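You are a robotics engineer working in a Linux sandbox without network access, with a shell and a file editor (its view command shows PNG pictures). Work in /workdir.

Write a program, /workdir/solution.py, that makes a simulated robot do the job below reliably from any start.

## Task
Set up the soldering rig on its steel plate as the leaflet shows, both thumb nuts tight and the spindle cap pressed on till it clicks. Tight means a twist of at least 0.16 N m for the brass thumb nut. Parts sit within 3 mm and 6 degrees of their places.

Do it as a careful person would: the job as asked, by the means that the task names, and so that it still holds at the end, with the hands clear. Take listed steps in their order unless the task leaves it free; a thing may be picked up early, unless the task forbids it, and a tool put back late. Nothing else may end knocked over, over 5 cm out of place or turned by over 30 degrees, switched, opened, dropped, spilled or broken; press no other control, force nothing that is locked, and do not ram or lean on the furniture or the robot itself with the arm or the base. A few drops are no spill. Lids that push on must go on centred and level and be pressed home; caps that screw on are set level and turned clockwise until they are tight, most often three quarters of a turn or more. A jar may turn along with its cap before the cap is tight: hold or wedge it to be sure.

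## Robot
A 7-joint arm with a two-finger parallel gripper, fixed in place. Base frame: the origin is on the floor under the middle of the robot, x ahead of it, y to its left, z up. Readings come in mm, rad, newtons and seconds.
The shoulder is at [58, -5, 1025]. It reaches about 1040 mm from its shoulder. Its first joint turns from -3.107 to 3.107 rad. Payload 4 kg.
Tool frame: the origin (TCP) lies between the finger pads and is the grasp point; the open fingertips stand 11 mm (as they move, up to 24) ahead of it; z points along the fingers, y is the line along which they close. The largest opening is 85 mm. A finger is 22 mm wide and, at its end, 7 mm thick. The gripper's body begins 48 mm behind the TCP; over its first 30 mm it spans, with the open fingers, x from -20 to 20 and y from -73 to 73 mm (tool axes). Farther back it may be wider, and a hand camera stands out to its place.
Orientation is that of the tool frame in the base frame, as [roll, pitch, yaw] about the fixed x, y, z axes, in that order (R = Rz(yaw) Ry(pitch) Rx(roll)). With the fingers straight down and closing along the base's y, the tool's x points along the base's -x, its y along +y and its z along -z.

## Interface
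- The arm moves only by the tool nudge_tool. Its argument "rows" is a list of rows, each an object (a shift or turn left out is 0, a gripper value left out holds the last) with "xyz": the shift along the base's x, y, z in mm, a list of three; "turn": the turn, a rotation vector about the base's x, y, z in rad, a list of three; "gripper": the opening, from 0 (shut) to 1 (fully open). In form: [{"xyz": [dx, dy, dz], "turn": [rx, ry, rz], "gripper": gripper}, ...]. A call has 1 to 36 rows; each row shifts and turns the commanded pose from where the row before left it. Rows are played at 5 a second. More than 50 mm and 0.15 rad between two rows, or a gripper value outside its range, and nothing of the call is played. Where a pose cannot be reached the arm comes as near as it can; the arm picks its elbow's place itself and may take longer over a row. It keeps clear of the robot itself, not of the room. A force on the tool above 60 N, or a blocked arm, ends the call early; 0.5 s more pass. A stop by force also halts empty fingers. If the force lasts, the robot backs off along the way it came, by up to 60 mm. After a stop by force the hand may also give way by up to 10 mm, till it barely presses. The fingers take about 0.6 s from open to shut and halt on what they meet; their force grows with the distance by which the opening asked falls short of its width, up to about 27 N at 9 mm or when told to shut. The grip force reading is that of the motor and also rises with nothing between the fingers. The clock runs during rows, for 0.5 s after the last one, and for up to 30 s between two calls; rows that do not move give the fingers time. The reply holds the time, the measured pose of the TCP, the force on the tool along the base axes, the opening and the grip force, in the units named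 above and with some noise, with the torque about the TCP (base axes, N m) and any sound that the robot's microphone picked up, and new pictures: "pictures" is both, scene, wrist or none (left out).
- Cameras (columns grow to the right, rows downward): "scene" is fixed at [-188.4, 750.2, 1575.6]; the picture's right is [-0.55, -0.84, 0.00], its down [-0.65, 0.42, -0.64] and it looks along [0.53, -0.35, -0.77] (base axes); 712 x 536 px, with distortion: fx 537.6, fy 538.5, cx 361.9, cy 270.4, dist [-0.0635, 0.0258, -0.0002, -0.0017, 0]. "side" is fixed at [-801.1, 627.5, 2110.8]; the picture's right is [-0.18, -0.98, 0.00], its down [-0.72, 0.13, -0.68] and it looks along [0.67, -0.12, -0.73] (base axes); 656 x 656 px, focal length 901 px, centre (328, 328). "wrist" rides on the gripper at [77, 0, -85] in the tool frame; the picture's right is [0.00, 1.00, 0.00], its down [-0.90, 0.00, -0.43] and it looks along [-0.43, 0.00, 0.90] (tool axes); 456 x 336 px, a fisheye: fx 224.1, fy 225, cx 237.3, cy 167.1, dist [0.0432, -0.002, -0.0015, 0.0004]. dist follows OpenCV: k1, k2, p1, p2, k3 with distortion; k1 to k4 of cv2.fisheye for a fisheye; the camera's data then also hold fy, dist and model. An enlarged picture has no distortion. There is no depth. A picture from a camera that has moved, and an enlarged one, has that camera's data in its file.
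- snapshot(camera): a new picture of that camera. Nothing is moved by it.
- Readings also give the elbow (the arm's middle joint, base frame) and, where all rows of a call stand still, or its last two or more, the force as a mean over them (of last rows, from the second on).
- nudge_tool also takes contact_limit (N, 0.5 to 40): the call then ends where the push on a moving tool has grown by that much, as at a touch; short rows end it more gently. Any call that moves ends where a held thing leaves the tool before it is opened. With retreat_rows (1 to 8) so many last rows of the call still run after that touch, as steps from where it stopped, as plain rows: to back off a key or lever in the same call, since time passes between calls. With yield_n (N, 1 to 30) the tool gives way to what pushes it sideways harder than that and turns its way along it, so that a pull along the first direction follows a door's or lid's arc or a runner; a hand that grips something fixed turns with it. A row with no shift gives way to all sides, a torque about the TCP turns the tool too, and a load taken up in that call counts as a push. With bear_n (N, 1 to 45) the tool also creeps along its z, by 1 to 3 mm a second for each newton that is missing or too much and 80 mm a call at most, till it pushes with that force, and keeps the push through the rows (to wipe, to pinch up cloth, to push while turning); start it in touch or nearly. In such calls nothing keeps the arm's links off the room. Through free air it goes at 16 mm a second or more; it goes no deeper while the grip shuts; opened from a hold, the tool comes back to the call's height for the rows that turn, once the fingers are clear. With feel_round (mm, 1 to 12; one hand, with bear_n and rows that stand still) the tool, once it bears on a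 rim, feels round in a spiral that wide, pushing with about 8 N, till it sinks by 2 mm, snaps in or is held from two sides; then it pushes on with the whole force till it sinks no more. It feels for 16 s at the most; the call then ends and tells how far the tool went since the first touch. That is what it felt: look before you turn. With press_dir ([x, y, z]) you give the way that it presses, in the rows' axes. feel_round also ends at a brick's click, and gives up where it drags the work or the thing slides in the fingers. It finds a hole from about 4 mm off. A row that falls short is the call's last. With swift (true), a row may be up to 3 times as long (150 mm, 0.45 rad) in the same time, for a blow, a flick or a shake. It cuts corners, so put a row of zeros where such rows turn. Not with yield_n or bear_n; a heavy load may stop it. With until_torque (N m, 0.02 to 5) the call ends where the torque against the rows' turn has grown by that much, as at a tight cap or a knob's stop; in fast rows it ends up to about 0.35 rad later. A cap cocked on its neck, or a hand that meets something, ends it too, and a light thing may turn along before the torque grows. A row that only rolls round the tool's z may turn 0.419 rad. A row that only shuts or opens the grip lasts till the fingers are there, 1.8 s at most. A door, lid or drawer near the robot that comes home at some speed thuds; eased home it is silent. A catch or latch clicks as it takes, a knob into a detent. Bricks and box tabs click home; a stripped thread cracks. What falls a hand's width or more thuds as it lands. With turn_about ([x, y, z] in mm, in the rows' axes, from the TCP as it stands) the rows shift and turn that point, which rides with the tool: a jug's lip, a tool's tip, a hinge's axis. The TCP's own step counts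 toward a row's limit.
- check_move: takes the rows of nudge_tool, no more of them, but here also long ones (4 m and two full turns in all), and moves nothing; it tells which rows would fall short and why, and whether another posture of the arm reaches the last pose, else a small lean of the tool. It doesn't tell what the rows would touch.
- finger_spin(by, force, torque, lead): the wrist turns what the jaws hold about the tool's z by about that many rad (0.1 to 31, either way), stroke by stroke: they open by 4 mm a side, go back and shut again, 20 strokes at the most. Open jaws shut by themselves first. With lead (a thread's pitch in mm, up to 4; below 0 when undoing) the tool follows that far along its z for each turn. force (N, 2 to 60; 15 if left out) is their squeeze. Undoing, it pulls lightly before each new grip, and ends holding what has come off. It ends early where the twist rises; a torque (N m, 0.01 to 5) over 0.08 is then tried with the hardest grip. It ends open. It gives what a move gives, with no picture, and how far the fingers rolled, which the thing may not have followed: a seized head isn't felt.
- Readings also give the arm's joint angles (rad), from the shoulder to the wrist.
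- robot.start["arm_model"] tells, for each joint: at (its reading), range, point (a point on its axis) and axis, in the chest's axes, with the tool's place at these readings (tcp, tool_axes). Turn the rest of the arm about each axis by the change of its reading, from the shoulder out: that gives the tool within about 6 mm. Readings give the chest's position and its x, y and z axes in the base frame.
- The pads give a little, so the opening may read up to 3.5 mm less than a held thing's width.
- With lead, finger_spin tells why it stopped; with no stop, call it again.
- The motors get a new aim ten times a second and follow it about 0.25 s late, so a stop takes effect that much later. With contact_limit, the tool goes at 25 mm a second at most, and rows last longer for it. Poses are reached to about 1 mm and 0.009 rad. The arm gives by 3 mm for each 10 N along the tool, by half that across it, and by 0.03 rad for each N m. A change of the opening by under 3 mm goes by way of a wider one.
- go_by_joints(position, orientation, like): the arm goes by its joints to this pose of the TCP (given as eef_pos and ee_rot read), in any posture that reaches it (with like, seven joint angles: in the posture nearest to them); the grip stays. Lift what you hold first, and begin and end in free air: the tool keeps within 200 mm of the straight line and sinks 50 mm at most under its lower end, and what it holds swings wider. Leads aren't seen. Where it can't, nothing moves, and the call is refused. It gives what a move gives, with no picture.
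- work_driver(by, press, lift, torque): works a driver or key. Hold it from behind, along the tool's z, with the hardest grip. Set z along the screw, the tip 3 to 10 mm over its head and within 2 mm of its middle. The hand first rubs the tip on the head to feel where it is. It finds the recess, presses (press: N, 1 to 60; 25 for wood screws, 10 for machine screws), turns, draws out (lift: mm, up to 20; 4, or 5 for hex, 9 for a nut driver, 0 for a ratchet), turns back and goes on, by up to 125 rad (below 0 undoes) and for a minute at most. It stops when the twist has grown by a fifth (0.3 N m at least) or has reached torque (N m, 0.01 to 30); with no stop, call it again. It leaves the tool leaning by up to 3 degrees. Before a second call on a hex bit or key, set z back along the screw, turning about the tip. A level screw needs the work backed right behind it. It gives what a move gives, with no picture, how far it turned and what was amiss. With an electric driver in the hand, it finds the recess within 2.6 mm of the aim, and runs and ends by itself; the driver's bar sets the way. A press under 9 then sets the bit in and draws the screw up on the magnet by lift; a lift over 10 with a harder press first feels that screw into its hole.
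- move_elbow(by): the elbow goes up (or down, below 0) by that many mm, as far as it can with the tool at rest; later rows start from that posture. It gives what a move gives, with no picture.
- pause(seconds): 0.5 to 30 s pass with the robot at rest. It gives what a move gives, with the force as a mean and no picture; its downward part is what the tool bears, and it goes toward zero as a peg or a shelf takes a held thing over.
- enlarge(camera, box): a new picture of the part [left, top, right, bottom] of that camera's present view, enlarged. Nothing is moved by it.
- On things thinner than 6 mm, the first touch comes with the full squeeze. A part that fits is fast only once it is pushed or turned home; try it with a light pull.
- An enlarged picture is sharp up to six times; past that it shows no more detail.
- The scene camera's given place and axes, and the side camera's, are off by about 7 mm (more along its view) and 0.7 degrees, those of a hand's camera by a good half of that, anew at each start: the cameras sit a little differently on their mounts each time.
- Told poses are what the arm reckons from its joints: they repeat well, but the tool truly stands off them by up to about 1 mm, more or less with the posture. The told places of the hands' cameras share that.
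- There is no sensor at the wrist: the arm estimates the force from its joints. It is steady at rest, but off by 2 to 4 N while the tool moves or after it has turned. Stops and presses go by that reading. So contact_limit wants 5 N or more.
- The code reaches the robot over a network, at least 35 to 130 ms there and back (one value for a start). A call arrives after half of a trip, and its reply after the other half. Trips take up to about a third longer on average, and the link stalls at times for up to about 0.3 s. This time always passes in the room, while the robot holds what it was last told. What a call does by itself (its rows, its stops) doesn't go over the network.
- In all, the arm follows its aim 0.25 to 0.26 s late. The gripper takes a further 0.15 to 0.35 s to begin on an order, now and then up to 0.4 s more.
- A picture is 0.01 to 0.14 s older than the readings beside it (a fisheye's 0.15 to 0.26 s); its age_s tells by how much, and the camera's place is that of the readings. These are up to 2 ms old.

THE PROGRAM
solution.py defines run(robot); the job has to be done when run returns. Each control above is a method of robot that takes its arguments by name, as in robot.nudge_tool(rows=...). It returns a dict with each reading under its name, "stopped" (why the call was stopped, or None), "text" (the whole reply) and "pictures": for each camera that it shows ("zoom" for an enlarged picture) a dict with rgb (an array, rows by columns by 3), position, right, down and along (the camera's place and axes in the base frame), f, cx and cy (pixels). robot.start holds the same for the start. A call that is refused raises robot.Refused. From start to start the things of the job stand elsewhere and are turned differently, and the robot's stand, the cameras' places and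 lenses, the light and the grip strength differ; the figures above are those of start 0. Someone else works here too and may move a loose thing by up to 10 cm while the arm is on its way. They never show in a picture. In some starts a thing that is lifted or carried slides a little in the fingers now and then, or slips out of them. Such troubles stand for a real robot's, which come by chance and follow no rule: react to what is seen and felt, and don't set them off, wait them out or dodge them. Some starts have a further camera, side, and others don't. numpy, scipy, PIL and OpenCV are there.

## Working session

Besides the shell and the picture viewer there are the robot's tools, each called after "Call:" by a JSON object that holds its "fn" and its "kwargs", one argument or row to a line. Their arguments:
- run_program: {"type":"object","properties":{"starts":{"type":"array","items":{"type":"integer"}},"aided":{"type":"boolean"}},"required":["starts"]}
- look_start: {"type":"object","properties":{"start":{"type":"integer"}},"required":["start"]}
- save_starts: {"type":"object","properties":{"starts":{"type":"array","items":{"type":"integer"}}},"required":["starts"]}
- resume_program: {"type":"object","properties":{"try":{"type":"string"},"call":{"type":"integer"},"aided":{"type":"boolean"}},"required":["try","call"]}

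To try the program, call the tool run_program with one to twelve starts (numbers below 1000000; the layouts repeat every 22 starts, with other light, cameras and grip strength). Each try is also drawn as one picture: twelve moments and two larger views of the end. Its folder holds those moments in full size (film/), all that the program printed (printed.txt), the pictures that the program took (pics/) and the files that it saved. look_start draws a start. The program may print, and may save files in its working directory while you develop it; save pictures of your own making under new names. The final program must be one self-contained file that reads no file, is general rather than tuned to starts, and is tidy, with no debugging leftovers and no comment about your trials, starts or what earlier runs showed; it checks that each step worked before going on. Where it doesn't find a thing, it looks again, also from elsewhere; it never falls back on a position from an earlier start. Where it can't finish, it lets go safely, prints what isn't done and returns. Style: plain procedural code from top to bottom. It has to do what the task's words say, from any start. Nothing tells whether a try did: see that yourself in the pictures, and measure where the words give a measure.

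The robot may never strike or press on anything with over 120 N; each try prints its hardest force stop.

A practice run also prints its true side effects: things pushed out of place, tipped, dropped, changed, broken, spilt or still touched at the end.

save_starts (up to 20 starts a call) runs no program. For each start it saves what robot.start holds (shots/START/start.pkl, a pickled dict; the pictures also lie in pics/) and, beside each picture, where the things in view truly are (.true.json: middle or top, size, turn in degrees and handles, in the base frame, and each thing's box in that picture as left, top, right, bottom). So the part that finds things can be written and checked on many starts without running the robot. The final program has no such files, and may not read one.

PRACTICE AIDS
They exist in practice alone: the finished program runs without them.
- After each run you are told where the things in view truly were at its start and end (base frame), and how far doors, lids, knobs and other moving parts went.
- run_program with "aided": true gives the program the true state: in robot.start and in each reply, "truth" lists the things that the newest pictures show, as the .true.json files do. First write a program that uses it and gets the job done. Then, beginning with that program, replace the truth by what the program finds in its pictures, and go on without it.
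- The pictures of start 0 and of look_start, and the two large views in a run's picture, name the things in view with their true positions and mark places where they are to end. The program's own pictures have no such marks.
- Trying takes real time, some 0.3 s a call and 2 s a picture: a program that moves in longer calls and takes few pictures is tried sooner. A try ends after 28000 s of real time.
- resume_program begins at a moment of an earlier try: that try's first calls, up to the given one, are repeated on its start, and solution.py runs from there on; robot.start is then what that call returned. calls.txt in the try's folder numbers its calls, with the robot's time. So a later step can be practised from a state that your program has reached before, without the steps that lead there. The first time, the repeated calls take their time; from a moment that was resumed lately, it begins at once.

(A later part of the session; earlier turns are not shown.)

```bash
cd /workdir; cat src/30_fit.py src/40_find.py src/50_room.py
```

```text
# ---------------------------------------------------------------- matching shapes to pictures

def project(view, points):
    """Pixels of points that are given in the camera's frame."""
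    return view["f"] * points[..., :2] / np.maximum(points[..., 2:], 1e-3) + view["centre"]


def in_picture(view, pixels, margin=2):
    return ((pixels >= margin) & (pixels <= np.array(view["rgb"].shape[1::-1]) - 1 - margin)).all(-1)


def unhidden(points, bodies):
    """Which points the camera sees past the bodies, each a mesh with its pose in the camera's frame."""
    seen = points[:, 2] > 5
    rays = points[:, :2] / np.maximum(points[:, 2:], 1e-3)
    for shape, T in bodies:
        tri, normal = apply(T, shape["tri"]), shape["normal"] @ T[:3, :3].T
        offset = (tri[:, 0] * normal).sum(1)
        front = (offset < 0) & (tri[:, :, 2].min(1) > 1)
        tri, normal, offset = tri[front], normal[front], offset[front]
        outline = tri[:, :, :2] / tri[:, :, 2:]
        low, high = outline.min(1), outline.max(1)
        i, k = np.nonzero((rays[:, :1] > low[:, 0]) & (rays[:, :1] < high[:, 0])
                          & (rays[:, 1:] > low[:, 1]) & (rays[:, 1:] < high[:, 1]))
        a = outline[k] - rays[i, None]
        b = np.roll(a, -1, 1)
        inside = (a[:, :, 0] * b[:, :, 1] - a[:, :, 1] * b[:, :, 0] <= 1e-12).all(1)
        along = np.minimum((points[i] * normal[k]).sum(1), -1e-9)
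        seen[i[inside & (offset[k] / along < 1 - 0.4 / points[i, 2])]] = False
    return seen


def edge_points(view, shape, T, count, covers=()):
    """Evenly spread points on the edges that show: (points on the shape, pixels, normals, weights)."""
    front = (apply(T, shape["tri"][:, 0]) * (shape["normal"] @ T[:3, :3].T)).sum(1) < 0
    facing = front[shape["faces"]]
    weight = np.where(facing[:, 0] != facing[:, 1], 1.0, shape["crease"] * facing[:, 0])
    ends = apply(T, shape["ends"])
    weight *= ends[:, :, 2].min(1) > 5
    along = project(view, ends[:, 1]) - project(view, ends[:, 0])
    length = np.linalg.norm(shape["ends"][:, 1] - shape["ends"][:, 0], axis=1) * (weight > 0)
    total = np.cumsum(length)
    spots = (np.arange(count) + 0.5) / count * total[-1]
    k = np.minimum(np.searchsorted(total, spots), len(total) - 1)
    share = ((total[k] - spots) / np.maximum(length[k], 1e-9))[:, None]
    points = shape["ends"][k, 0] * share + shape["ends"][k, 1] * (1 - share)
    pixels = project(view, apply(T, points))
    normals = along[k, ::-1] * [1, -1] / np.maximum(np.linalg.norm(along[k], axis=1), 1e-9)[:, None]
    keep = (weight[k] > 0) & in_picture(view, pixels) & unhidden(apply(T, points), [(shape, T), *covers])
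    return points[keep], pixels[keep], normals[keep], weight[k][keep]


def sample(image, pixels):
    pixels = pixels.astype(np.float32)
    return cv2.remap(image, pixels[..., 0], pixels[..., 1], cv2.INTER_LINEAR, borderMode=cv2.BORDER_REPLICATE)


def slopes(rgb, blur):
    """Slopes across and down the picture, and the slope that its grain alone reaches."""
    smooth = cv2.GaussianBlur(np.sqrt(rgb.astype(np.float32) + 8), (0, 0), blur)
    across, down = (cv2.Sobel(smooth, cv2.CV_32F, dx, 1 - dx, scale=1 / 8) for dx in (1, 0))
    grain = np.percentile(np.sqrt((across[::3, ::3] ** 2 + down[::3, ::3] ** 2).sum(2)), 35)
    return across, down, max(2.0 * float(grain), 0.05)


def edges_near(view, pixels, normals, reach):
    """Picture edges that run like the model's, along each normal: their offsets and their plainness."""
    steps = np.arange(-np.ceil(reach) - 1, np.ceil(reach) + 2)
    line = pixels[:, None] + steps[None, :, None] * normals[:, None]
    across, down, grain = view["slopes"]
    gx, gy = sample(across, line), sample(down, line)
    slope = np.sqrt(((gx * normals[:, None, :1] + gy * normals[:, None, 1:]) ** 2).sum(2))
    aligned = slope ** 2 / ((gx ** 2 + gy ** 2).sum(2) + 1e-9)
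    before, here, after = slope[:, :-2], slope[:, 1:-1], slope[:, 2:]
    peak = (here > before) & (here >= after) & in_picture(view, line[:, 1:-1])
    offset = steps[1:-1] + peak * 0.5 * (before - after) / np.minimum(before - 2 * here + after, -1e-9)
    plain = peak * aligned[:, 1:-1] ** 3 * here ** 2 / (here ** 2 + (2 * grain) ** 2)
    return offset, plain * (0.5 + 0.5 * here / (here.max(1, keepdims=True) + 1e-9))


def fit(terms, spread, blurs, count=400):
    """Find the parameters that lay the shapes' edges on the pictures' edges.

    A term is (view, mesh, parameters -> pose in the camera's frame, covering bodies); spread is how far each
    parameter may be off, and blurs are the shrinking distances (mm) within which edges attract.
    """
    x = np.zeros(len(spread))
    stiffness = np.diag(1 / np.square(spread))
    for blur in blurs:
        matches = []
        for view, shape, place, covers in terms:
            T = place(x)
            points, pixels, normals, weight = edge_points(view, shape, T, count, covers)
            if len(points) < 8:
                continue
            size = np.median(apply(T, points)[:, 2]) / view["f"]
            width = max(blur / size, 0.7)
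            rates = [((project(view, apply(place(x + step), points)) - pixels) * normals).sum(1) / step.sum()
                     for step in np.diag(spread) * 1e-3]
            matches.append((*edges_near(view, pixels, normals, 3 * width), np.array(rates).T, weight, width))
        change = np.zeros(len(x))
        for _ in range(6):
            A, b = stiffness.copy(), -stiffness @ x
            for offset, plain, rates, weight, width in matches:
                pull = plain * np.exp(-0.5 * ((offset - (rates @ change)[:, None]) / width) ** 2)
                total = pull.sum(1) + 1e-9
                trust = weight * total / (total + 0.3) / (4 + 2 * width ** 2)
                A += rates.T @ (trust[:, None] * rates)
                b += rates.T @ (trust * (pull * offset).sum(1) / total)
            change = np.linalg.solve(A, b)
        x = x + change
    return x


def support(view, shape, T, covers=(), slack=0.45):
    """The share of the shape's visible edges that the picture confirms, and how many points that rests on."""
    points, pixels, normals, weight = edge_points(view, shape, T, 400, covers)
    if len(points) < 8:
        return 0.0, 0
    width = max(slack * view["f"] / np.median(apply(T, points)[:, 2]), 1.0)
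    offset, plain = edges_near(view, pixels, normals, 2 * width)
    found = (plain * np.exp(-0.5 * (offset / width) ** 2)).max(1)
    return float(found @ weight / weight.sum()), len(points)


# ---------------------------------------------------------------- finding things

def table_colour(rgb):
    """The colour of the brightest wide patches of a picture."""
    small = cv2.resize(rgb, None, fx=0.25, fy=0.25, interpolation=cv2.INTER_AREA).astype(np.float32)
    darkest = cv2.erode(small.min(2), np.ones((5, 5)))
    return np.median(small[darkest >= 0.93 * np.percentile(darkest, 92)], 0)


def tones(view, blur):
    """A picture's brightness, red over green and blue over green against the table's, as logarithms."""
    white = now["white"] * np.clip(table_colour(view["rgb"]).sum() / now["white"].sum(), 0.8, 1.25)
    tone = np.log(cv2.GaussianBlur(view["rgb"].astype(np.float32), (0, 0), blur) / white.astype(np.float32) + 0.05)
    return tone.mean(2), tone[..., 0] - tone[..., 1], tone[..., 2] - tone[..., 1]


def layers(view):
    """Maps from 0 to 255 of each colour, of bare ground, of edges near by, and of edges in eight directions."""
    if "layers" not in view:
        light, red, blue = tones(view, 1.2)
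        colours = {name: np.exp(-0.5 * ((light - l) / play) ** 2
                                - 0.5 * ((red - r) ** 2 + (blue - b) ** 2) / (0.045 + 0.25 * np.hypot(r, b)) ** 2)
                   for name, (l, r, b, play) in COLOURS.items()}
        across, down, grain = view["slopes"]
        whole = (across ** 2 + down ** 2).sum(2) + 1e-9
        pixels = np.stack(np.meshgrid(*map(np.arange, whole.shape[::-1])), -1)
        edges = []
        for angle in np.arange(8) * np.pi / 8:
            way = np.array([np.cos(angle), np.sin(angle)], np.float32)
            slope = ((across * way[0] + down * way[1]) ** 2).sum(2)
            ridge = np.maximum(np.sqrt(slope) - np.sqrt(np.maximum(*(sample(slope, pixels + k * way) for k in (3, -3)))), 0)
            plain = (slope / whole) ** 4 * ridge ** 2 / (ridge ** 2 + grain ** 2)
            edges.append(cv2.GaussianBlur(cv2.dilate(plain, np.ones((3, 3))), (0, 0), 1.0))
        busy = cv2.dilate(np.max(edges, 0), np.ones((9, 9)))
        ground = np.maximum(colours["table"], colours["wood"])
        view["layers"] = (255 * np.stack([*colours.values(), ground, busy, *edges], -1)).astype(np.uint8)
    return view["layers"]


def camera(view):
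    """From the base frame to the frame of the camera that took the view."""
    return inv(view["told"] @ now["mount error"])


def colour_spots(shape, turn, count):
    """Spots spread over the upper faces of a turned shape: (points, colours)."""
    share = shape["area"] * np.clip(shape["normal"] @ turn[2, :3] + 0.5, 0, 1)
    share *= shape["colour"] != LAYER["any"]
    face = np.searchsorted(np.cumsum(share) / share.sum(), (np.arange(count) + 0.5) / count)
    mix = np.random.default_rng(0).dirichlet([1, 1, 1], count)
    return apply(turn, (shape["tri"][face] * mix[..., None]).sum(1)), shape["colour"][face]


def read_off(view, places, points, layer):
    """For each place, the sum of the layers' values at these offsets from it, and how many were in the picture."""
    T = camera(view)
    pixels = project(view, apply(T, places).astype(np.float32)[:, None] + (points @ T[:3, :3].T).astype(np.float32))
    inside = in_picture(view, pixels, 0)
    u, v = (np.rint(pixels).astype(np.int32) * inside[..., None]).transpose(2, 0, 1)
    return (layers(view)[v, u, layer] * inside).sum(1) / 255, inside.sum(1)


def likely_places(views, shape, turn, grid, floor):
    """How well each place suits a part, whichever way it points: its colours, on bare ground, with edges near."""
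    points, colours = colour_spots(shape, turn, 100)
    radius = norm(apply(turn, shape["corners"])[:, :2], axis=1).max()
    core = np.nonzero(norm(points[:, :2], axis=1) < max(1.1 * np.ptp(points[:, :2], axis=0).min() / 2, 6))[0]
    core = core[np.linspace(0, len(core) - 1, 12).astype(int)]
    halo = ring(radius + 8, radius + 8, radius + 8, 0)[1::3]
    sums = np.zeros((3, 2, len(grid)))
    for view in views:
        near = in_picture(view, project(view, apply(camera(view), grid)), 0)
        for k, probe in enumerate(((points[core], colours[core]), (halo, LAYER[floor]), (points[core], LAYER["busy"]))):
            sums[k][:, near] += read_off(view, grid[near], *probe)
    colour, ground, busy = sums[:, 0] / (sums[:, 1] + 2)
    return colour * (0.15 + ground) * (0.1 + busy if radius < 30 else 1)


def rough_scores(views, shape, turn, places, floor):
    """How well the pictures suit the colours and the edges of a turned shape at each place."""
    spots, colours = colour_spots(shape, turn, 50)
    corners = apply(turn, shape["corners"])
    ways = ring(1, 1, 1, 0)[1::2]
    halo = corners[(ways @ corners.T).argmax(1)] * [1, 1, 0] + 7 * ways
    sums = np.zeros((3, 2, len(places)))
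    for view in views:
        pixels = project(view, apply(camera(view), places))
        tiles = np.where(in_picture(view, pixels, -20), (pixels + 20) // 125 @ [1, 10], -1)
        for tile in np.unique(tiles[tiles >= 0]):
            near = tiles == tile
            middle = places[near].mean(0)
            T = camera(view) @ moved(turn, middle)
            points, _, normals, weight = edge_points(view, shape, T, 90)
            shows = unhidden(apply(camera(view), np.r_[spots, halo] + middle), [(shape, T)])
            way = np.rint(np.arctan2(normals[:, 1], normals[:, 0]) * 8 / np.pi).astype(int) % 8
            probes = ((spots[shows[:50]], colours[shows[:50]]), (halo[shows[50:]], LAYER[floor]),
                      (apply(turn, points[weight > 0.5]), LAYER["edges"] + way[weight > 0.5]))
            for k, probe in enumerate(probes):
                sums[k][:, near] += read_off(view, places[near], *probe)
    colour, ground, edges = sums[:, 0] / (sums[:, 1] + 4)
    return colour * (0.3 + 0.7 * ground) * edges ** 2


def guesses(views, name, turns, middle, radius, floors, count):
    """Rough poses at which the pictures speak for a part, the likeliest first. A floor is a height and a colour."""
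    shape = SHAPES[name]
    size = np.ptp(shape["corners"], axis=0)[:2].min()
    span = np.arange(-radius, radius, np.clip(size / 14, 2.5, 5))
    level = np.stack(np.meshgrid(span + middle[0], span + middle[1], TABLE), -1).reshape(-1, 3)
    likely = np.array([likely_places(views, shape, turns[0], level + [0, 0, z], floor) for z, floor in floors])
    least = max(np.sort(likely, None)[-min(max(60000 // len(turns), 4000), likely.size)], 0.4 * likely.max())
    grids = [level[merit > least] + [0, 0, z] for merit, (z, _) in zip(likely, floors)]
    scores = np.array([np.concatenate([rough_scores(views, shape, turn, grid, floor) for grid, (_, floor) in zip(grids, floors)])
                       for turn in turns])
    grid, best, score = np.concatenate(grids), scores.argmax(0), scores.max(0)
    found = []
    while len(found) < count and score.max(initial=0) > 0.003:
        k = score.argmax()
        found.append(moved(turns[best[k]], grid[k]))
        score[norm((grid - grid[k])[:, :2], axis=1) < 0.7 * size] = 0
    return found


def resting(shape, turn):
    """The turned shape, set down on z = 0 with its middle over the origin."""
    corners = apply(turn, shape["corners"])
    return moved(turn, -np.r_[(corners.max(0) + corners.min(0))[:2] / 2, corners[:, 2].min()])


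def upright_turns(name):
    shape, repeats = SHAPES[name], SYMMETRY[name]
    count = int(np.clip(0.7 * norm(np.ptp(shape["corners"], axis=0)[:2]), 24, 72)) // repeats if repeats else 1
    return [resting(shape, flat(0, 0, 0, 2 * np.pi * k / count / max(repeats, 1))) for k in range(count)]


def toppled_turns(name):
    tips = [(0, k * np.pi / 4, 0) for k in (1, 2, 3, 4)] if SYMMETRY[name] == 0 else [(k * np.pi / 2, 0, 0) for k in (1, 2, 3)]
    return [resting(SHAPES[name], flat(0, 0, 0, yaw) @ pose(turn=tip))
            for tip in tips for yaw in np.arange(24) * np.pi / 12 if SYMMETRY[name] or tip[1] < 3 or yaw == 0]


def corners_of(thing):
    return apply(thing["pose"], SHAPES[thing["name"]]["corners"])


def covers(view, skip):
    """The fingers and the things that stand on the plate, which may hide others: meshes in the camera's frame."""
    bodies = [(name, view["hand"] @ pad_pose(view["width"], side)) for name in ("pad", "finger") for side in (1, -1)]
    bodies += [(thing["name"], thing["pose"]) for thing in things
               if all(thing is not other for other in skip) and ("seat" in thing or "held" in thing)]
    return [(SHAPES[name], camera(view) @ T) for name, T in bodies]


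def refine(views, some, spread, blurs, frame=np.eye(4)):
    """Move some things, as one, to where they suit the pictures best.

    Spread is the play of the first of them: three shifts and three turns along the frame's axes.
    """
    first = inv(frame) @ some[0]["pose"]

    def change(x):
        return frame @ moved(first, x[:3], x[3:]) @ inv(frame @ first)

    terms = [(view, SHAPES[thing["name"]], lambda x, C=camera(view), T=thing["pose"]: C @ change(x) @ T,
              [(SHAPES[other["name"]], camera(view) @ other["pose"]) for other in some if other is not thing]
              + covers(view, some)) for view in views for thing in some
             if in_picture(view, project(view, apply(camera(view), thing["pose"][:3, 3])), -250)]
    best = change(fit(terms, np.maximum(spread, 1e-4), blurs))
    for thing in some:
        thing["pose"] = best @ thing["pose"]


def agreement(views, thing):
    """How far the pictures' edges and colours bear out a thing's pose, from 0 to 1."""
    shape = SHAPES[thing["name"]]
    spots, colours = colour_spots(shape, thing["pose"], 150)
    edges, colour = np.zeros(2), np.zeros(2)
    for view in views:
        T, others = camera(view) @ thing["pose"], covers(view, [thing])
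        share, count = support(view, shape, T, others)
        if count:
            edges += share * count, count
            shows = unhidden(apply(camera(view), spots), [(shape, T), *others])
            colour += np.ravel(read_off(view, np.zeros((1, 3)), spots[shows], colours[shows]))
    thing["why"] = (edges[0] / (edges[1] + 20), colour[0] / (colour[1] + 5)) #D
    return (edges[0] / (edges[1] + 20)) ** 2 * np.sqrt(colour[0] / (colour[1] + 5))


# ---------------------------------------------------------------- what stands in the hand's way

RAY_STEP, RING_STEP = 0.003, 2.0
LEVELS = np.r_[-1, np.arange(0, 60, 1.0), np.arange(60, 120, 5), np.arange(120, 400, 20)]


def disc(size):
    return cv2.getStructuringElement(cv2.MORPH_ELLIPSE, (size, size))


def grown(mask, size):
    return cv2.dilate(mask.astype(np.uint8), disc(size)) > 0


def opened(mask, size):
    return cv2.morphologyEx(mask.astype(np.uint8), cv2.MORPH_OPEN, disc(size)) > 0


def outline_of(view, some):
    """The pixels that these things cover, with a margin."""
    covered = np.zeros(view["rgb"].shape[:2], np.uint8)
    for thing in some:
        corners = project(view, apply(camera(view) @ thing["pose"], SHAPES[thing["name"]]["corners"]))
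        cv2.fillConvexPoly(covered, cv2.convexHull(corners.clip(-2000, 2000).astype(np.int32)), 1)
    return grown(covered, 17)


def within(places, points, margin):
    """Which places lie inside the convex outline of these points, seen from above."""
    sides = ConvexHull(points[:, :2]).equations
    return (places[..., :2] @ sides[:, :2].T + sides[:, 2]).max(-1) < margin


def behind_walls(places, table, wall):
    """Which places lie behind a wall: beyond a straight edge of the table that has the wall's colour next to it."""
    behind = np.zeros(table.shape, bool)
    rim = table & grown(~table, 3) & grown(wall & ~table, 61)
    angles = np.radians(np.arange(0, 360, 0.5))
    ways = np.c_[np.cos(angles), np.sin(angles)]
    farthest = np.percentile(places[table][::40] @ ways.T, 97, axis=0)
    for _ in range(2):
        spots = places[rim & ~grown(behind, 41)]
        counts = np.array([np.histogram(spots @ way, 400, (0, 1200))[0] for way in ways])
        counts *= 3 * np.arange(400) > np.maximum(farthest, 100)[:, None]
        way, step = np.unravel_index(counts.argmax(), counts.shape)
        if counts.max() > 40:
            behind |= places @ ways[way] > 3 * step + 22
    return behind


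def map_room(views):
    """Map the height of all that is not a part, on rays from the shoulder: tray, leads, leaflet, box, wall."""
    angles = now["bearing"] + RAY_STEP * np.arange(-500, 500)[:, None]
    out = RING_STEP * np.arange(600)
    grid = np.stack(np.broadcast_arrays(out * np.cos(angles), out * np.sin(angles), TABLE - SHOULDER[2]), -1) + SHOULDER
    votes = np.zeros((*grid.shape[:2], 4))
    for view in views:
        light, red, _ = tones(view, 3.0)
        calm = cv2.dilate(np.abs(tones(view, 1.2)[0] - light), disc(9)) < 0.035
        known = outline_of(view, things)
        wood, bare = (np.abs(red - 0.21) < 0.11) & (light > -1), (np.abs(red) < 0.04) & (light > -0.8)
        wide = opened(known | wood | bare & calm, 35)
        marks = np.dstack([known | (wood | bare) & calm, wide, wood & ~known, (np.abs(red + 0.1) < 0.06) & calm & ~known])
        pixels = project(view, apply(camera(view), grid))
        votes += sample(marks.astype(np.uint8), pixels) * in_picture(view, pixels)[..., None]
    plain, wide, wood, wall = (votes > 0).transpose(2, 0, 1)
    _, label, stats, _ = cv2.connectedComponentsWithStats(wide.astype(np.uint8))
    table = label == 1 + stats[1:, cv2.CC_STAT_AREA].argmax()
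    behind = behind_walls((grid - SHOULDER)[..., :2], table, wall)
    beyond_front = (np.cumsum(table, 1) > 0) & ~grown(behind, 35)
    small, big = opened(~plain & beyond_front, 4), opened(~table & beyond_front, 27)
    thickness = cv2.distanceTransform(small.astype(np.uint8), cv2.DIST_L2, 5) * RING_STEP
    run_in = np.cumsum(big, 1)
    run_in -= np.maximum.accumulate(run_in * ~big, 1)
    room = np.max([np.clip(5 * thickness - 20, 7.9, 20) * small, np.maximum(80, 1.9 * RING_STEP * run_in) * big,
                   500 * behind], 0)
    _, label, stats, _ = cv2.connectedComponentsWithStats(opened(wood & table, 3).astype(np.uint8))
    for k in np.nonzero(stats[1:, cv2.CC_STAT_AREA] > 100)[0] + 1:
        tray = within(grid, grid[label == k], 0) if stats[k, cv2.CC_STAT_AREA] > 3000 else label == k
        room = np.maximum(room, 7.9 * tray)
    for thing in things:
        if thing["pose"][2, 3] > TABLE + 11 and lean_of(thing["pose"]) < 0.1:
            stand = within(grid, corners_of(thing), -4)
            room = np.maximum(room, (thing["pose"][2, 3] - TABLE - 1) * stand)
    now.update(room=room, table=table & (room == 0))


def room_at(name, x, y):
    """The values of a map of the room at these places."""
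    x, y = x - SHOULDER[0], y - SHOULDER[1]
    ray = np.rint(wrap(np.arctan2(y, x) - now["bearing"]) / RAY_STEP).astype(int) + 500
    return now[name][ray.clip(0, 999), np.rint(np.hypot(x, y) / RING_STEP).astype(int).clip(0, 599)]


def heights_round(middle, half, step, skip=None):
    """The height of everything but one thing above the table, on a square grid round a place."""
    x, y = np.meshgrid(*(m + np.arange(-half, half, step) for m in middle[:2]))
    parts = np.zeros(x.shape, np.float32)
    faces = np.concatenate([apply(thing["pose"], SHAPES[thing["name"]]["tri"]) for thing in things if thing is not skip])
    faces = faces[np.abs(faces[:, :, :2] - middle[:2]).max(2).min(1) < half + 150]
    for face in faces[np.argsort(faces[:, :, 2].max(1))]:
        corners = np.rint((face[:, :2] - middle[:2] + half) / step * 8).astype(np.int32)
        cv2.fillConvexPoly(parts, corners, float(face[:, 2].max() - TABLE), shift=3)
    return np.maximum(parts, room_at("room", x, y))


def signed_distance(solid):
    solid = solid.astype(np.uint8)
    return (np.minimum(cv2.distanceTransform(1 - solid, cv2.DIST_L2, 5), 300)
            - np.minimum(cv2.distanceTransform(solid, cv2.DIST_L2, 5), 300))


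def clearance_near(middle, skip=None):
    """A function that tells how far points near a place are, sideways, from what is as high as they are."""
    heights = heights_round(middle, 260, 1.0, skip)
    slices = np.stack([signed_distance(heights > level) for level in LEVELS])

    def clearance(points):
        column, row = np.moveaxis(np.rint(points[..., :2] - middle[:2] + 260).astype(int).clip(0, 519), -1, 0)
        return slices[np.maximum(np.searchsorted(LEVELS, points[..., 2] - TABLE, "right") - 1, 0), row, column]
    return clearance
```

```bash
cd /workdir; cat src/55_plan.py src/60_survey.py
```

```text
# ---------------------------------------------------------------- choosing grips and ways

# Where each part is gripped: x along it, the way the fingers close, its width there, the height of the fingertips
# and of the top of the gripped faces above its underside, and how much less this grip is liked.
SITES = {"spacer": [(0, 90, 16, 4, 18, 0)],
         "carrier": [(0, 90, 56, -1.5, 5.8, 0)],
         "board": [(0, 90, 49, -4.2, 1.6, 0)],
         "clamp": [(-5.8, 90, 13.9, 0.6, 7.8, 0), (7, 0, 32, 1, 7.8, 6)],
         "nut": [(0, 90, 24, 3, 12.7, 0)],
         "cradle": [(0, 90, 28, 0.8, 7.8, 0), (0, 0, 80, 0.8, 7.8, 3)],
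         "dish": [(0, 90, 54.2, 4.6, 12.5, 0), (0, 0, 54.2, 4.6, 12.5, 0)],
         "jar": [(0, 90, 34.6, 14, 38, 0), (0, 90, 34.6, 24, 38, 0.5)],
         "tin": [(0, 90, 46.2, 9, 22.7, 0)],
         "sponge": [(0, 90, 47, 7.5, 16.5, 0), (0, 0, 47, 7.5, 16.5, 0)],
         "spindle": [(0, 90, 8, 17, 51, 0), (0, 90, 8, 30, 51, 0.5)],
         "spool": [(0, 90, 50, 1, 28, 0)],
         "cap": [(0, 90, 18, 3, 12, 0)],
         "iron": [(-27, 90, 19, 3, 13.4, 0), (-45, 90, 19, 3, 13.4, 0.7)]}
# These are let go a little above their seats, where the fingertips would meet what lies round them.
DROPS = {"board": 3.8, "sponge": 3.5}
TILTS = np.radians(sorted(range(-55, 56, 5), key=abs))
GAPS = (6, 3)


@functools.cache
def hand_points(width):
    """Points on the outside of the hand at this opening, in the tool frame, and the room that each of them wants."""
    tip, y = fingertip(width), width / 2

    def sheet(x, low, high, z, step):
        spans = [np.linspace(a, b, int((b - a) / step) + 2) for a, b in (x, (low, high))]
        return np.stack(np.meshgrid(*spans, z), -1).reshape(-1, 3)

    pads = np.r_[sheet((-9, 9), y, y + 6.6, tip, 7), sheet((-11, 11), y, y + 6.8, [tip - 2, tip - 10], 7)]
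    links = np.concatenate([sheet((-13, 13), y + out - 8, y + out, tip - back, 9)
                            for back, out in ((18, 15), (27, 20), (35, 24), (48, 31))])
    body = np.concatenate([sheet((-20, 20), 0, max(y + 31, 62), [-48, -80], 21), sheet((40, 102), 0, 25, [-70, -125], 21),
                           *(ring(48, 48, 48, z)[:18:3] for z in range(-78, -360, -40))])
    room = np.repeat([3.0, 5.0, 14.0], [len(pads), len(links), len(body)])
    half = np.r_[pads, links, body]
    return np.r_[half, half * [1, -1, 1]], np.r_[room, room]


def lowest(hand, width):
    """The height of the finger pads' lowest corner."""
    corners = itertools.product((-9, 9), (-width / 2, width / 2), [fingertip(width)])
    return apply(hand, list(corners))[:, 2].min()


def grip_at(site, turn, tilt):
    """The hand's pose in a part's frame that grips it at a site, turned about its upright and tilted."""
    x, way, width, tips, top, _ = site
    hand = pose(turn=(0, tilt, 0)) @ DOWN
    pad = apply(hand, np.stack(np.meshgrid(np.arange(-11, 12), 0, fingertip(width) - np.arange(37)), -1).reshape(-1, 3))
    rise = tips - lowest(hand, width)
    touching = pad[pad[:, 2] + rise < top]
    return flat(x, 0, 0, np.radians(way - 90) + turn) @ moved(hand, (-touching[:, 0].mean(), 0, rise))


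def spread_out(hands, points):
    """The places of points on the hand, for each of these hand poses."""
    return points @ hands[:, :3, :3].transpose(0, 2, 1) + hands[:, None, :3, 3]


def trouble(hands, width, gap, clearance):
    """How badly these hand poses suit the arm and what stands round them; from 10 on they will not do."""
    points, room = map(np.concatenate, zip(hand_points(min(width + 2 * gap, 85)), hand_points(width)))
    spots = spread_out(hands, points)
    spots[..., 2] += 3 - 0.7 * room
    short = np.clip(1 - clearance(spots) / room, 0, 3).max(1)
    high = hands.copy()
    high[:, 2, 3] = np.maximum(high[:, 2, 3] + 50, TABLE + 110)
    effort = np.maximum(strain(hands), strain(high))
    return 6 * short ** 3 + effort ** 2 + 50 * np.maximum(effort - 1, 0) + 10 * (effort > 1)


def alike(name, T):
    """All poses in which a part stands as it does at T."""
    count = SYMMETRY[name] or 72
    return np.array([T @ flat(0, 0, 0, 2 * np.pi * k / count) for k in range(count)])


def way_to_pick(thing, grip, width, clearance):
    """The best use of a grip on a thing as it lies: its cost, the hand's pose, the thing's pose in the hand."""
    poses = alike(thing["name"], thing["pose"])
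    hands = poses @ grip
    level = (np.abs(hands[:, 2, 1]) < 0.12) & (hands[:, 2, 2] < -0.55)
    if not level.any():
        return dict(cost=np.inf)
    poses, hands, rises = poses[level], hands[level], 0
    if lean_of(thing["pose"]) > 0.2:
        floor = max(corners_of(thing)[:, 2].min(), TABLE)
        rises = np.maximum(floor + 1 - np.array([lowest(hand, width) for hand in hands]), 0)
    hands[:, 2, 3] += rises
    costs = np.array([trouble(hands, width, gap, clearance) + (gap < 6) * 0.4 for gap in GAPS])
    costs += 3 * (1 - hands[:, 2, 2] ** 2) + (rises / 4) ** 2
    gap, k = np.unravel_index(costs.argmin(), costs.shape)
    return dict(cost=costs.min(), hand=hands[k], held=inv(hands[k]) @ poses[k], width=width, gap=GAPS[gap])


def free_spot(thing):
    """A clear piece of table within easy reach, on which a thing can be set down to be gripped anew."""
    middle = stance(now["bearing"], 520, 0, 0)[:3, 3]
    x, y = np.meshgrid(*(m + np.arange(-400, 400, 4.0) for m in middle[:2]))
    free = 4 * signed_distance((heights_round(middle, 400, 4.0, thing) > 0) | ~room_at("table", x, y))
    high = 4 * signed_distance(room_at("room", x, y) > 50)
    merit = np.minimum(free, 55) + 0.3 * np.minimum(high, 150) - 0.1 * np.abs(distance_out((x, y)) - 520)
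    return np.array([x.flat[merit.argmax()], y.flat[merit.argmax()], TABLE])


def plan_move(thing, seat):
    """The best grip for taking a thing to its seat, or to a free spot if no grip serves for both ends."""
    name, best = thing["name"], dict(cost=np.inf)
    at_pick = clearance_near(thing["pose"][:3, 3], thing)
    for detour in (0, 5):
        if detour > best["cost"]:
            break
        goals = alike(name, moved(seat, (0, 0, DROPS.get(name, 0))))
        if detour:
            goals = np.array([flat(*spot, yaw) for spot in [free_spot(thing)] for yaw in np.arange(72) * np.pi / 36])
        at_goal = clearance_near(goals[0, :3, 3], thing)
        for tilt, site, turn in itertools.product(TILTS, SITES[name], (0, np.pi) if SYMMETRY[name] else (0,)):
            cost = detour + site[5] + 3 * tilt ** 2 + (tilt != 0) * (3 if name == "nut" and not detour else 0.3)
            pick = way_to_pick(thing, grip_at(site, turn, tilt), site[2], at_pick) if cost < best["cost"] else best
            if cost + pick["cost"] < best["cost"]:
                sunk = max(TABLE + 0.7 - lowest(goals[0] @ inv(pick["held"]), site[2]), 0)
                costs = trouble(pose((0, 0, sunk)) @ goals @ inv(pick["held"]), site[2], 3, at_goal)
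                cost += pick["cost"] + sunk + costs.min()
                if cost < best["cost"]:
                    best = dict(pick, cost=cost, goal=pose((0, 0, sunk)) @ goals[costs.argmin()], direct=not detour)
    return best


def route(goal, step):
    """The lowest clear way from above the hand's pose to above the goal, as poses about a step apart."""
    points = hand_points(round(now["width"]))[0]
    held = [thing for thing in things if "held" in thing]
    for thing in held:
        points = np.r_[points, apply(thing["held"], SHAPES[thing["name"]]["corners"][::3])]
    middle = stance(now["bearing"], 550, 0, 0)[:3, 3]
    heights = cv2.dilate(heights_round(middle, 750, 3.0, *held).astype(np.float32), disc(7))
    a, b = stance_of(now["hand"]), stance_of(goal)

    def way(turning_place, level, step):
        ends = np.maximum([a, b], np.where(np.arange(6) == 2, level, -np.inf))
        between = [np.r_[turning_place, ends[:, 2].mean(), end[3:]] for end in ends] if turning_place else []
        return np.array(swing([ends[0], *between, ends[1]], step))

    least, best = np.inf, None
    places = [(), a[:2], b[:2], (a + b)[:2] / 2, (now["bearing"], 520), ((a[0] + b[0]) / 2, 520)]
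    for rise, place in itertools.product((0, 15, 30, 45, 65, 90, 130, 180), map(tuple, places)):
        if rise < least:
            hands = way(place, min(a[2], b[2]) + rise, 15)
            spots = spread_out(hands, points)
            column, row = np.moveaxis(((spots[..., :2] - middle[:2] + 750) / 3).round().astype(int).clip(0, 499), -1, 0)
            cost = (rise + len(hands) + 20 * (spots[..., 2] < TABLE + 12 + heights[row, column]).sum()
                    + 3000 * max(strain(hands).max() - 1, 0))
            if cost < least:
                least, best = cost, (place, min(a[2], b[2]) + rise)
    now["route cost"] = least #D
    return way(*best, step)


def travel(robot, goal):
    """Go up, over and down to a pose. Tells whether the hand got there."""
    step = 30 if any("held" in thing for thing in things) else 45
    over = route(goal, step)
    if now["route cost"] > 200: say("  route cost", now["route cost"]) #D
    if over[0][2, 3] > now["hand"][2, 3] + 3 and not play(robot, straight(now["hand"], over[0], step)):
        return False
    return (play(robot, rows_along(over)) and play(robot, straight(now["hand"], goal, step), rest=2)
            and norm((now["hand"] - goal)[:3, 3]) < 6)


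# ---------------------------------------------------------------- surveying the table

KIT = ["spacer", "spacer", "carrier", "board", "clamp", "clamp", "nut", "nut", "cradle", "dish", "jar", "tin", "sponge",
       "spindle", "spool", "cap", "iron"]
# Bearing from the middle of the work place (degrees), distance out, and tilt (degrees) of the hand for a survey.
STATIONS = [(-12, 460, -22), (-8, 600, 0), (8, 500, 0), (24, 600, 0), (40, 540, 0)]
# These parts wait on stands: their heights, and the colour round them.
STANDS = {"carrier": (14, "ground"), "board": (16, "wood"), "clamp": (13, "wood")}
SURVEY_HEIGHT = 1060.0
COARSE, FINE = (3, 2, 1.3, 0.9, 0.6, 0.5), (2, 1.3, 0.9, 0.6, 0.4, 0.3, 0.2)
PLAUSIBLE = 0.13


def survey(robot, aside=0.0):
    """Pictures of the whole work place from high above."""
    views = []
    for offset, out, tilt in STATIONS:
        way = now["bearing"] + np.radians(offset + aside)
        goal = stance(way, out, SURVEY_HEIGHT, -np.pi / 2, np.radians(tilt))
        if "room" not in now and (now["joints"][1] < 0 or abs(now["joints"][2]) > 1.5):
            unfold(robot, goal)
        if "room" in now:
            travel(robot, goal)
        else:
            play(robot, rows_along(swing([stance_of(now["hand"]), stance_of(goal)], 45)), rest=2)
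        left, right = (-20, -360) if tilt else (160, -140)
        for r in (330, 570, 810):
            corners = [(r + k, y, TABLE) for k in (-150, 150) for y in (left, right)]
            views.append(look(robot, apply(flat(*SHOULDER[:2], 0, way), corners)))
    return views


def look_at_fingers(robot):
    views = []
    for width in (49, 85):
        set_opening(robot, width)
        tip = fingertip(width)
        corners = itertools.product((-14, 14), (-width / 2 - 10, width / 2 + 10), (tip - 40, tip + 3))
        views.append(look(robot, apply(now["hand"], list(corners))))
    return views


def calibrate(finger_views, views=(), plate=None):
    """Find how the camera sits on the hand, from the finger pads and from the plate as seen from several places."""
    def mount(x):
        return pose(x[:3], x[3:6])

    terms = [(view, SHAPES["pad"], lambda x, w=view["width"], side=side: inv(CAMERA_MOUNT @ mount(x)) @ pad_pose(w + x[6], side), ())
             for view in finger_views for side in (1, -1)]
    terms += [(view, SHAPES["plate"], lambda x, T=view["told"]: inv(T @ mount(x)) @ moved(plate["pose"], x[7:10], (0, 0, x[10])), ())
              for view in views]
    x = fit(terms, np.array([5, 5, 5, 0.007, 0.007, 0.007, 0.15, 4, 4, 0.7, 0.02]), (6, 4, 3, 2, 1.5, 1, 0.7, 0.5, 0.3, 0.2))
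    now["mount error"] = mount(x)
    if plate:
        plate["pose"] = moved(plate["pose"], x[7:10], (0, 0, x[10]))


def play_of(thing, shift):
    """How far a loose thing's pose may be off: one that stands upright stays so, and at its height."""
    if lean_of(thing["pose"]) > 0.05:
        return shift, shift, 3, 0.3, 0.3, 0.2
    return shift, shift, 0.5, 0, 0, 0.1 * (SYMMETRY[thing["name"]] > 0)


def candidates(views, name, middle, radius, floors, toppled=False):
    """Poses at which the pictures show a part, each with its score."""
    turns = toppled_turns(name) if toppled else upright_turns(name)
    small = np.ptp(SHAPES[name]["corners"], axis=0)[:2].max() < 35
    found = []
    for T in guesses(views, name, turns, middle, radius, floors, 6 if small else 3):
        centre = apply(T, SHAPES[name]["corners"]).mean(0)
        for flip in (0, np.pi) if SYMMETRY[name] == 1 and not toppled else (0,):
            thing = dict(name=name, pose=pose(centre, (0, 0, flip)) @ pose(-centre) @ T)
            refine(views, [thing], play_of(thing, 3), (6, 4) * (name == "plate") + COARSE)
            found.append(dict(thing, score=agreement(views, thing)))
    return found


def middle_of(thing):
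    corners = SHAPES[thing["name"]]["corners"]
    return apply(thing["pose"], (corners.max(0) + corners.min(0)) / 2)


def overlap(a, b):
    """Whether the middle of one thing lies within the other."""
    def inside(one, other):
        corners = SHAPES[other["name"]]["corners"]
        spot = apply(inv(other["pose"]), middle_of(one))
        top = PLATE_TOP - 3 if other["name"] == "plate" else corners[:, 2].max()
        return (spot > corners.min(0) - 5).all() and (spot < np.r_[corners.max(0)[:2], top] + 5).all()
    return inside(a, b) or inside(b, a)


def missing():
    names = list(KIT)
    for thing in things[1:]:
        names.remove(thing["name"])
    return names


def find_missing(views, middle, radius, dropped=False):
    """Search the pictures for the parts whose places are not known, standing upright and then toppled."""
    for toppled in (False, True):
        found = []
        for name in dict.fromkeys(missing()):
            floors = [(0, "ground"), (8, "wood")] + [(PLATE_TOP, "steel")] * dropped
            if name in STANDS and not toppled:
                floors = [STANDS[name]] + floors * dropped
            found += candidates(views, name, middle, radius, floors, toppled)
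        for thing in sorted(found, key=lambda thing: -thing["score"]):
            refuted = [other for other in now["refuted"] if other["name"] == thing["name"]]
            if (thing["score"] > PLAUSIBLE and thing["name"] in missing()
                    and not any(overlap(thing, other) for other in things + refuted)):
                things.append(thing)
                say("found", thing["name"], thing["pose"][:3, 3], np.degrees(lean_of(thing["pose"])), thing["score"]) #D


def get_bearings(robot):
    """Find the plate, the parts and what else stands on the table. Tells whether the plate was found."""
    scene = robot.start["pictures"]["scene"]
    middle = scene["position"] + scene["along"] * (TABLE - scene["position"][2]) / scene["along"][2]
    now.update(bearing=bearing(middle), refuted=[])
    for aside in (0, 6, 25):
        views = survey(robot, aside)
        now["white"] = np.median([table_colour(view["rgb"]) for view in views], 0)
        finger_views = look_at_fingers(robot)
        calibrate(finger_views)
        plate = max(candidates(views, "plate", middle, 300, [(0, "ground")]), key=lambda thing: thing["score"], default=None)
        if plate:
            calibrate(finger_views, views, plate)
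            say("plate", plate["pose"][:3, 3], np.degrees(yaw_of(plate["pose"])), plate["score"], agreement(views, plate)) #D
            if agreement(views, plate) > PLAUSIBLE:
                things.append(plate)
                find_missing(views, plate["pose"][:3, 3], 560)
                map_room(views)
                return True
    return False
```

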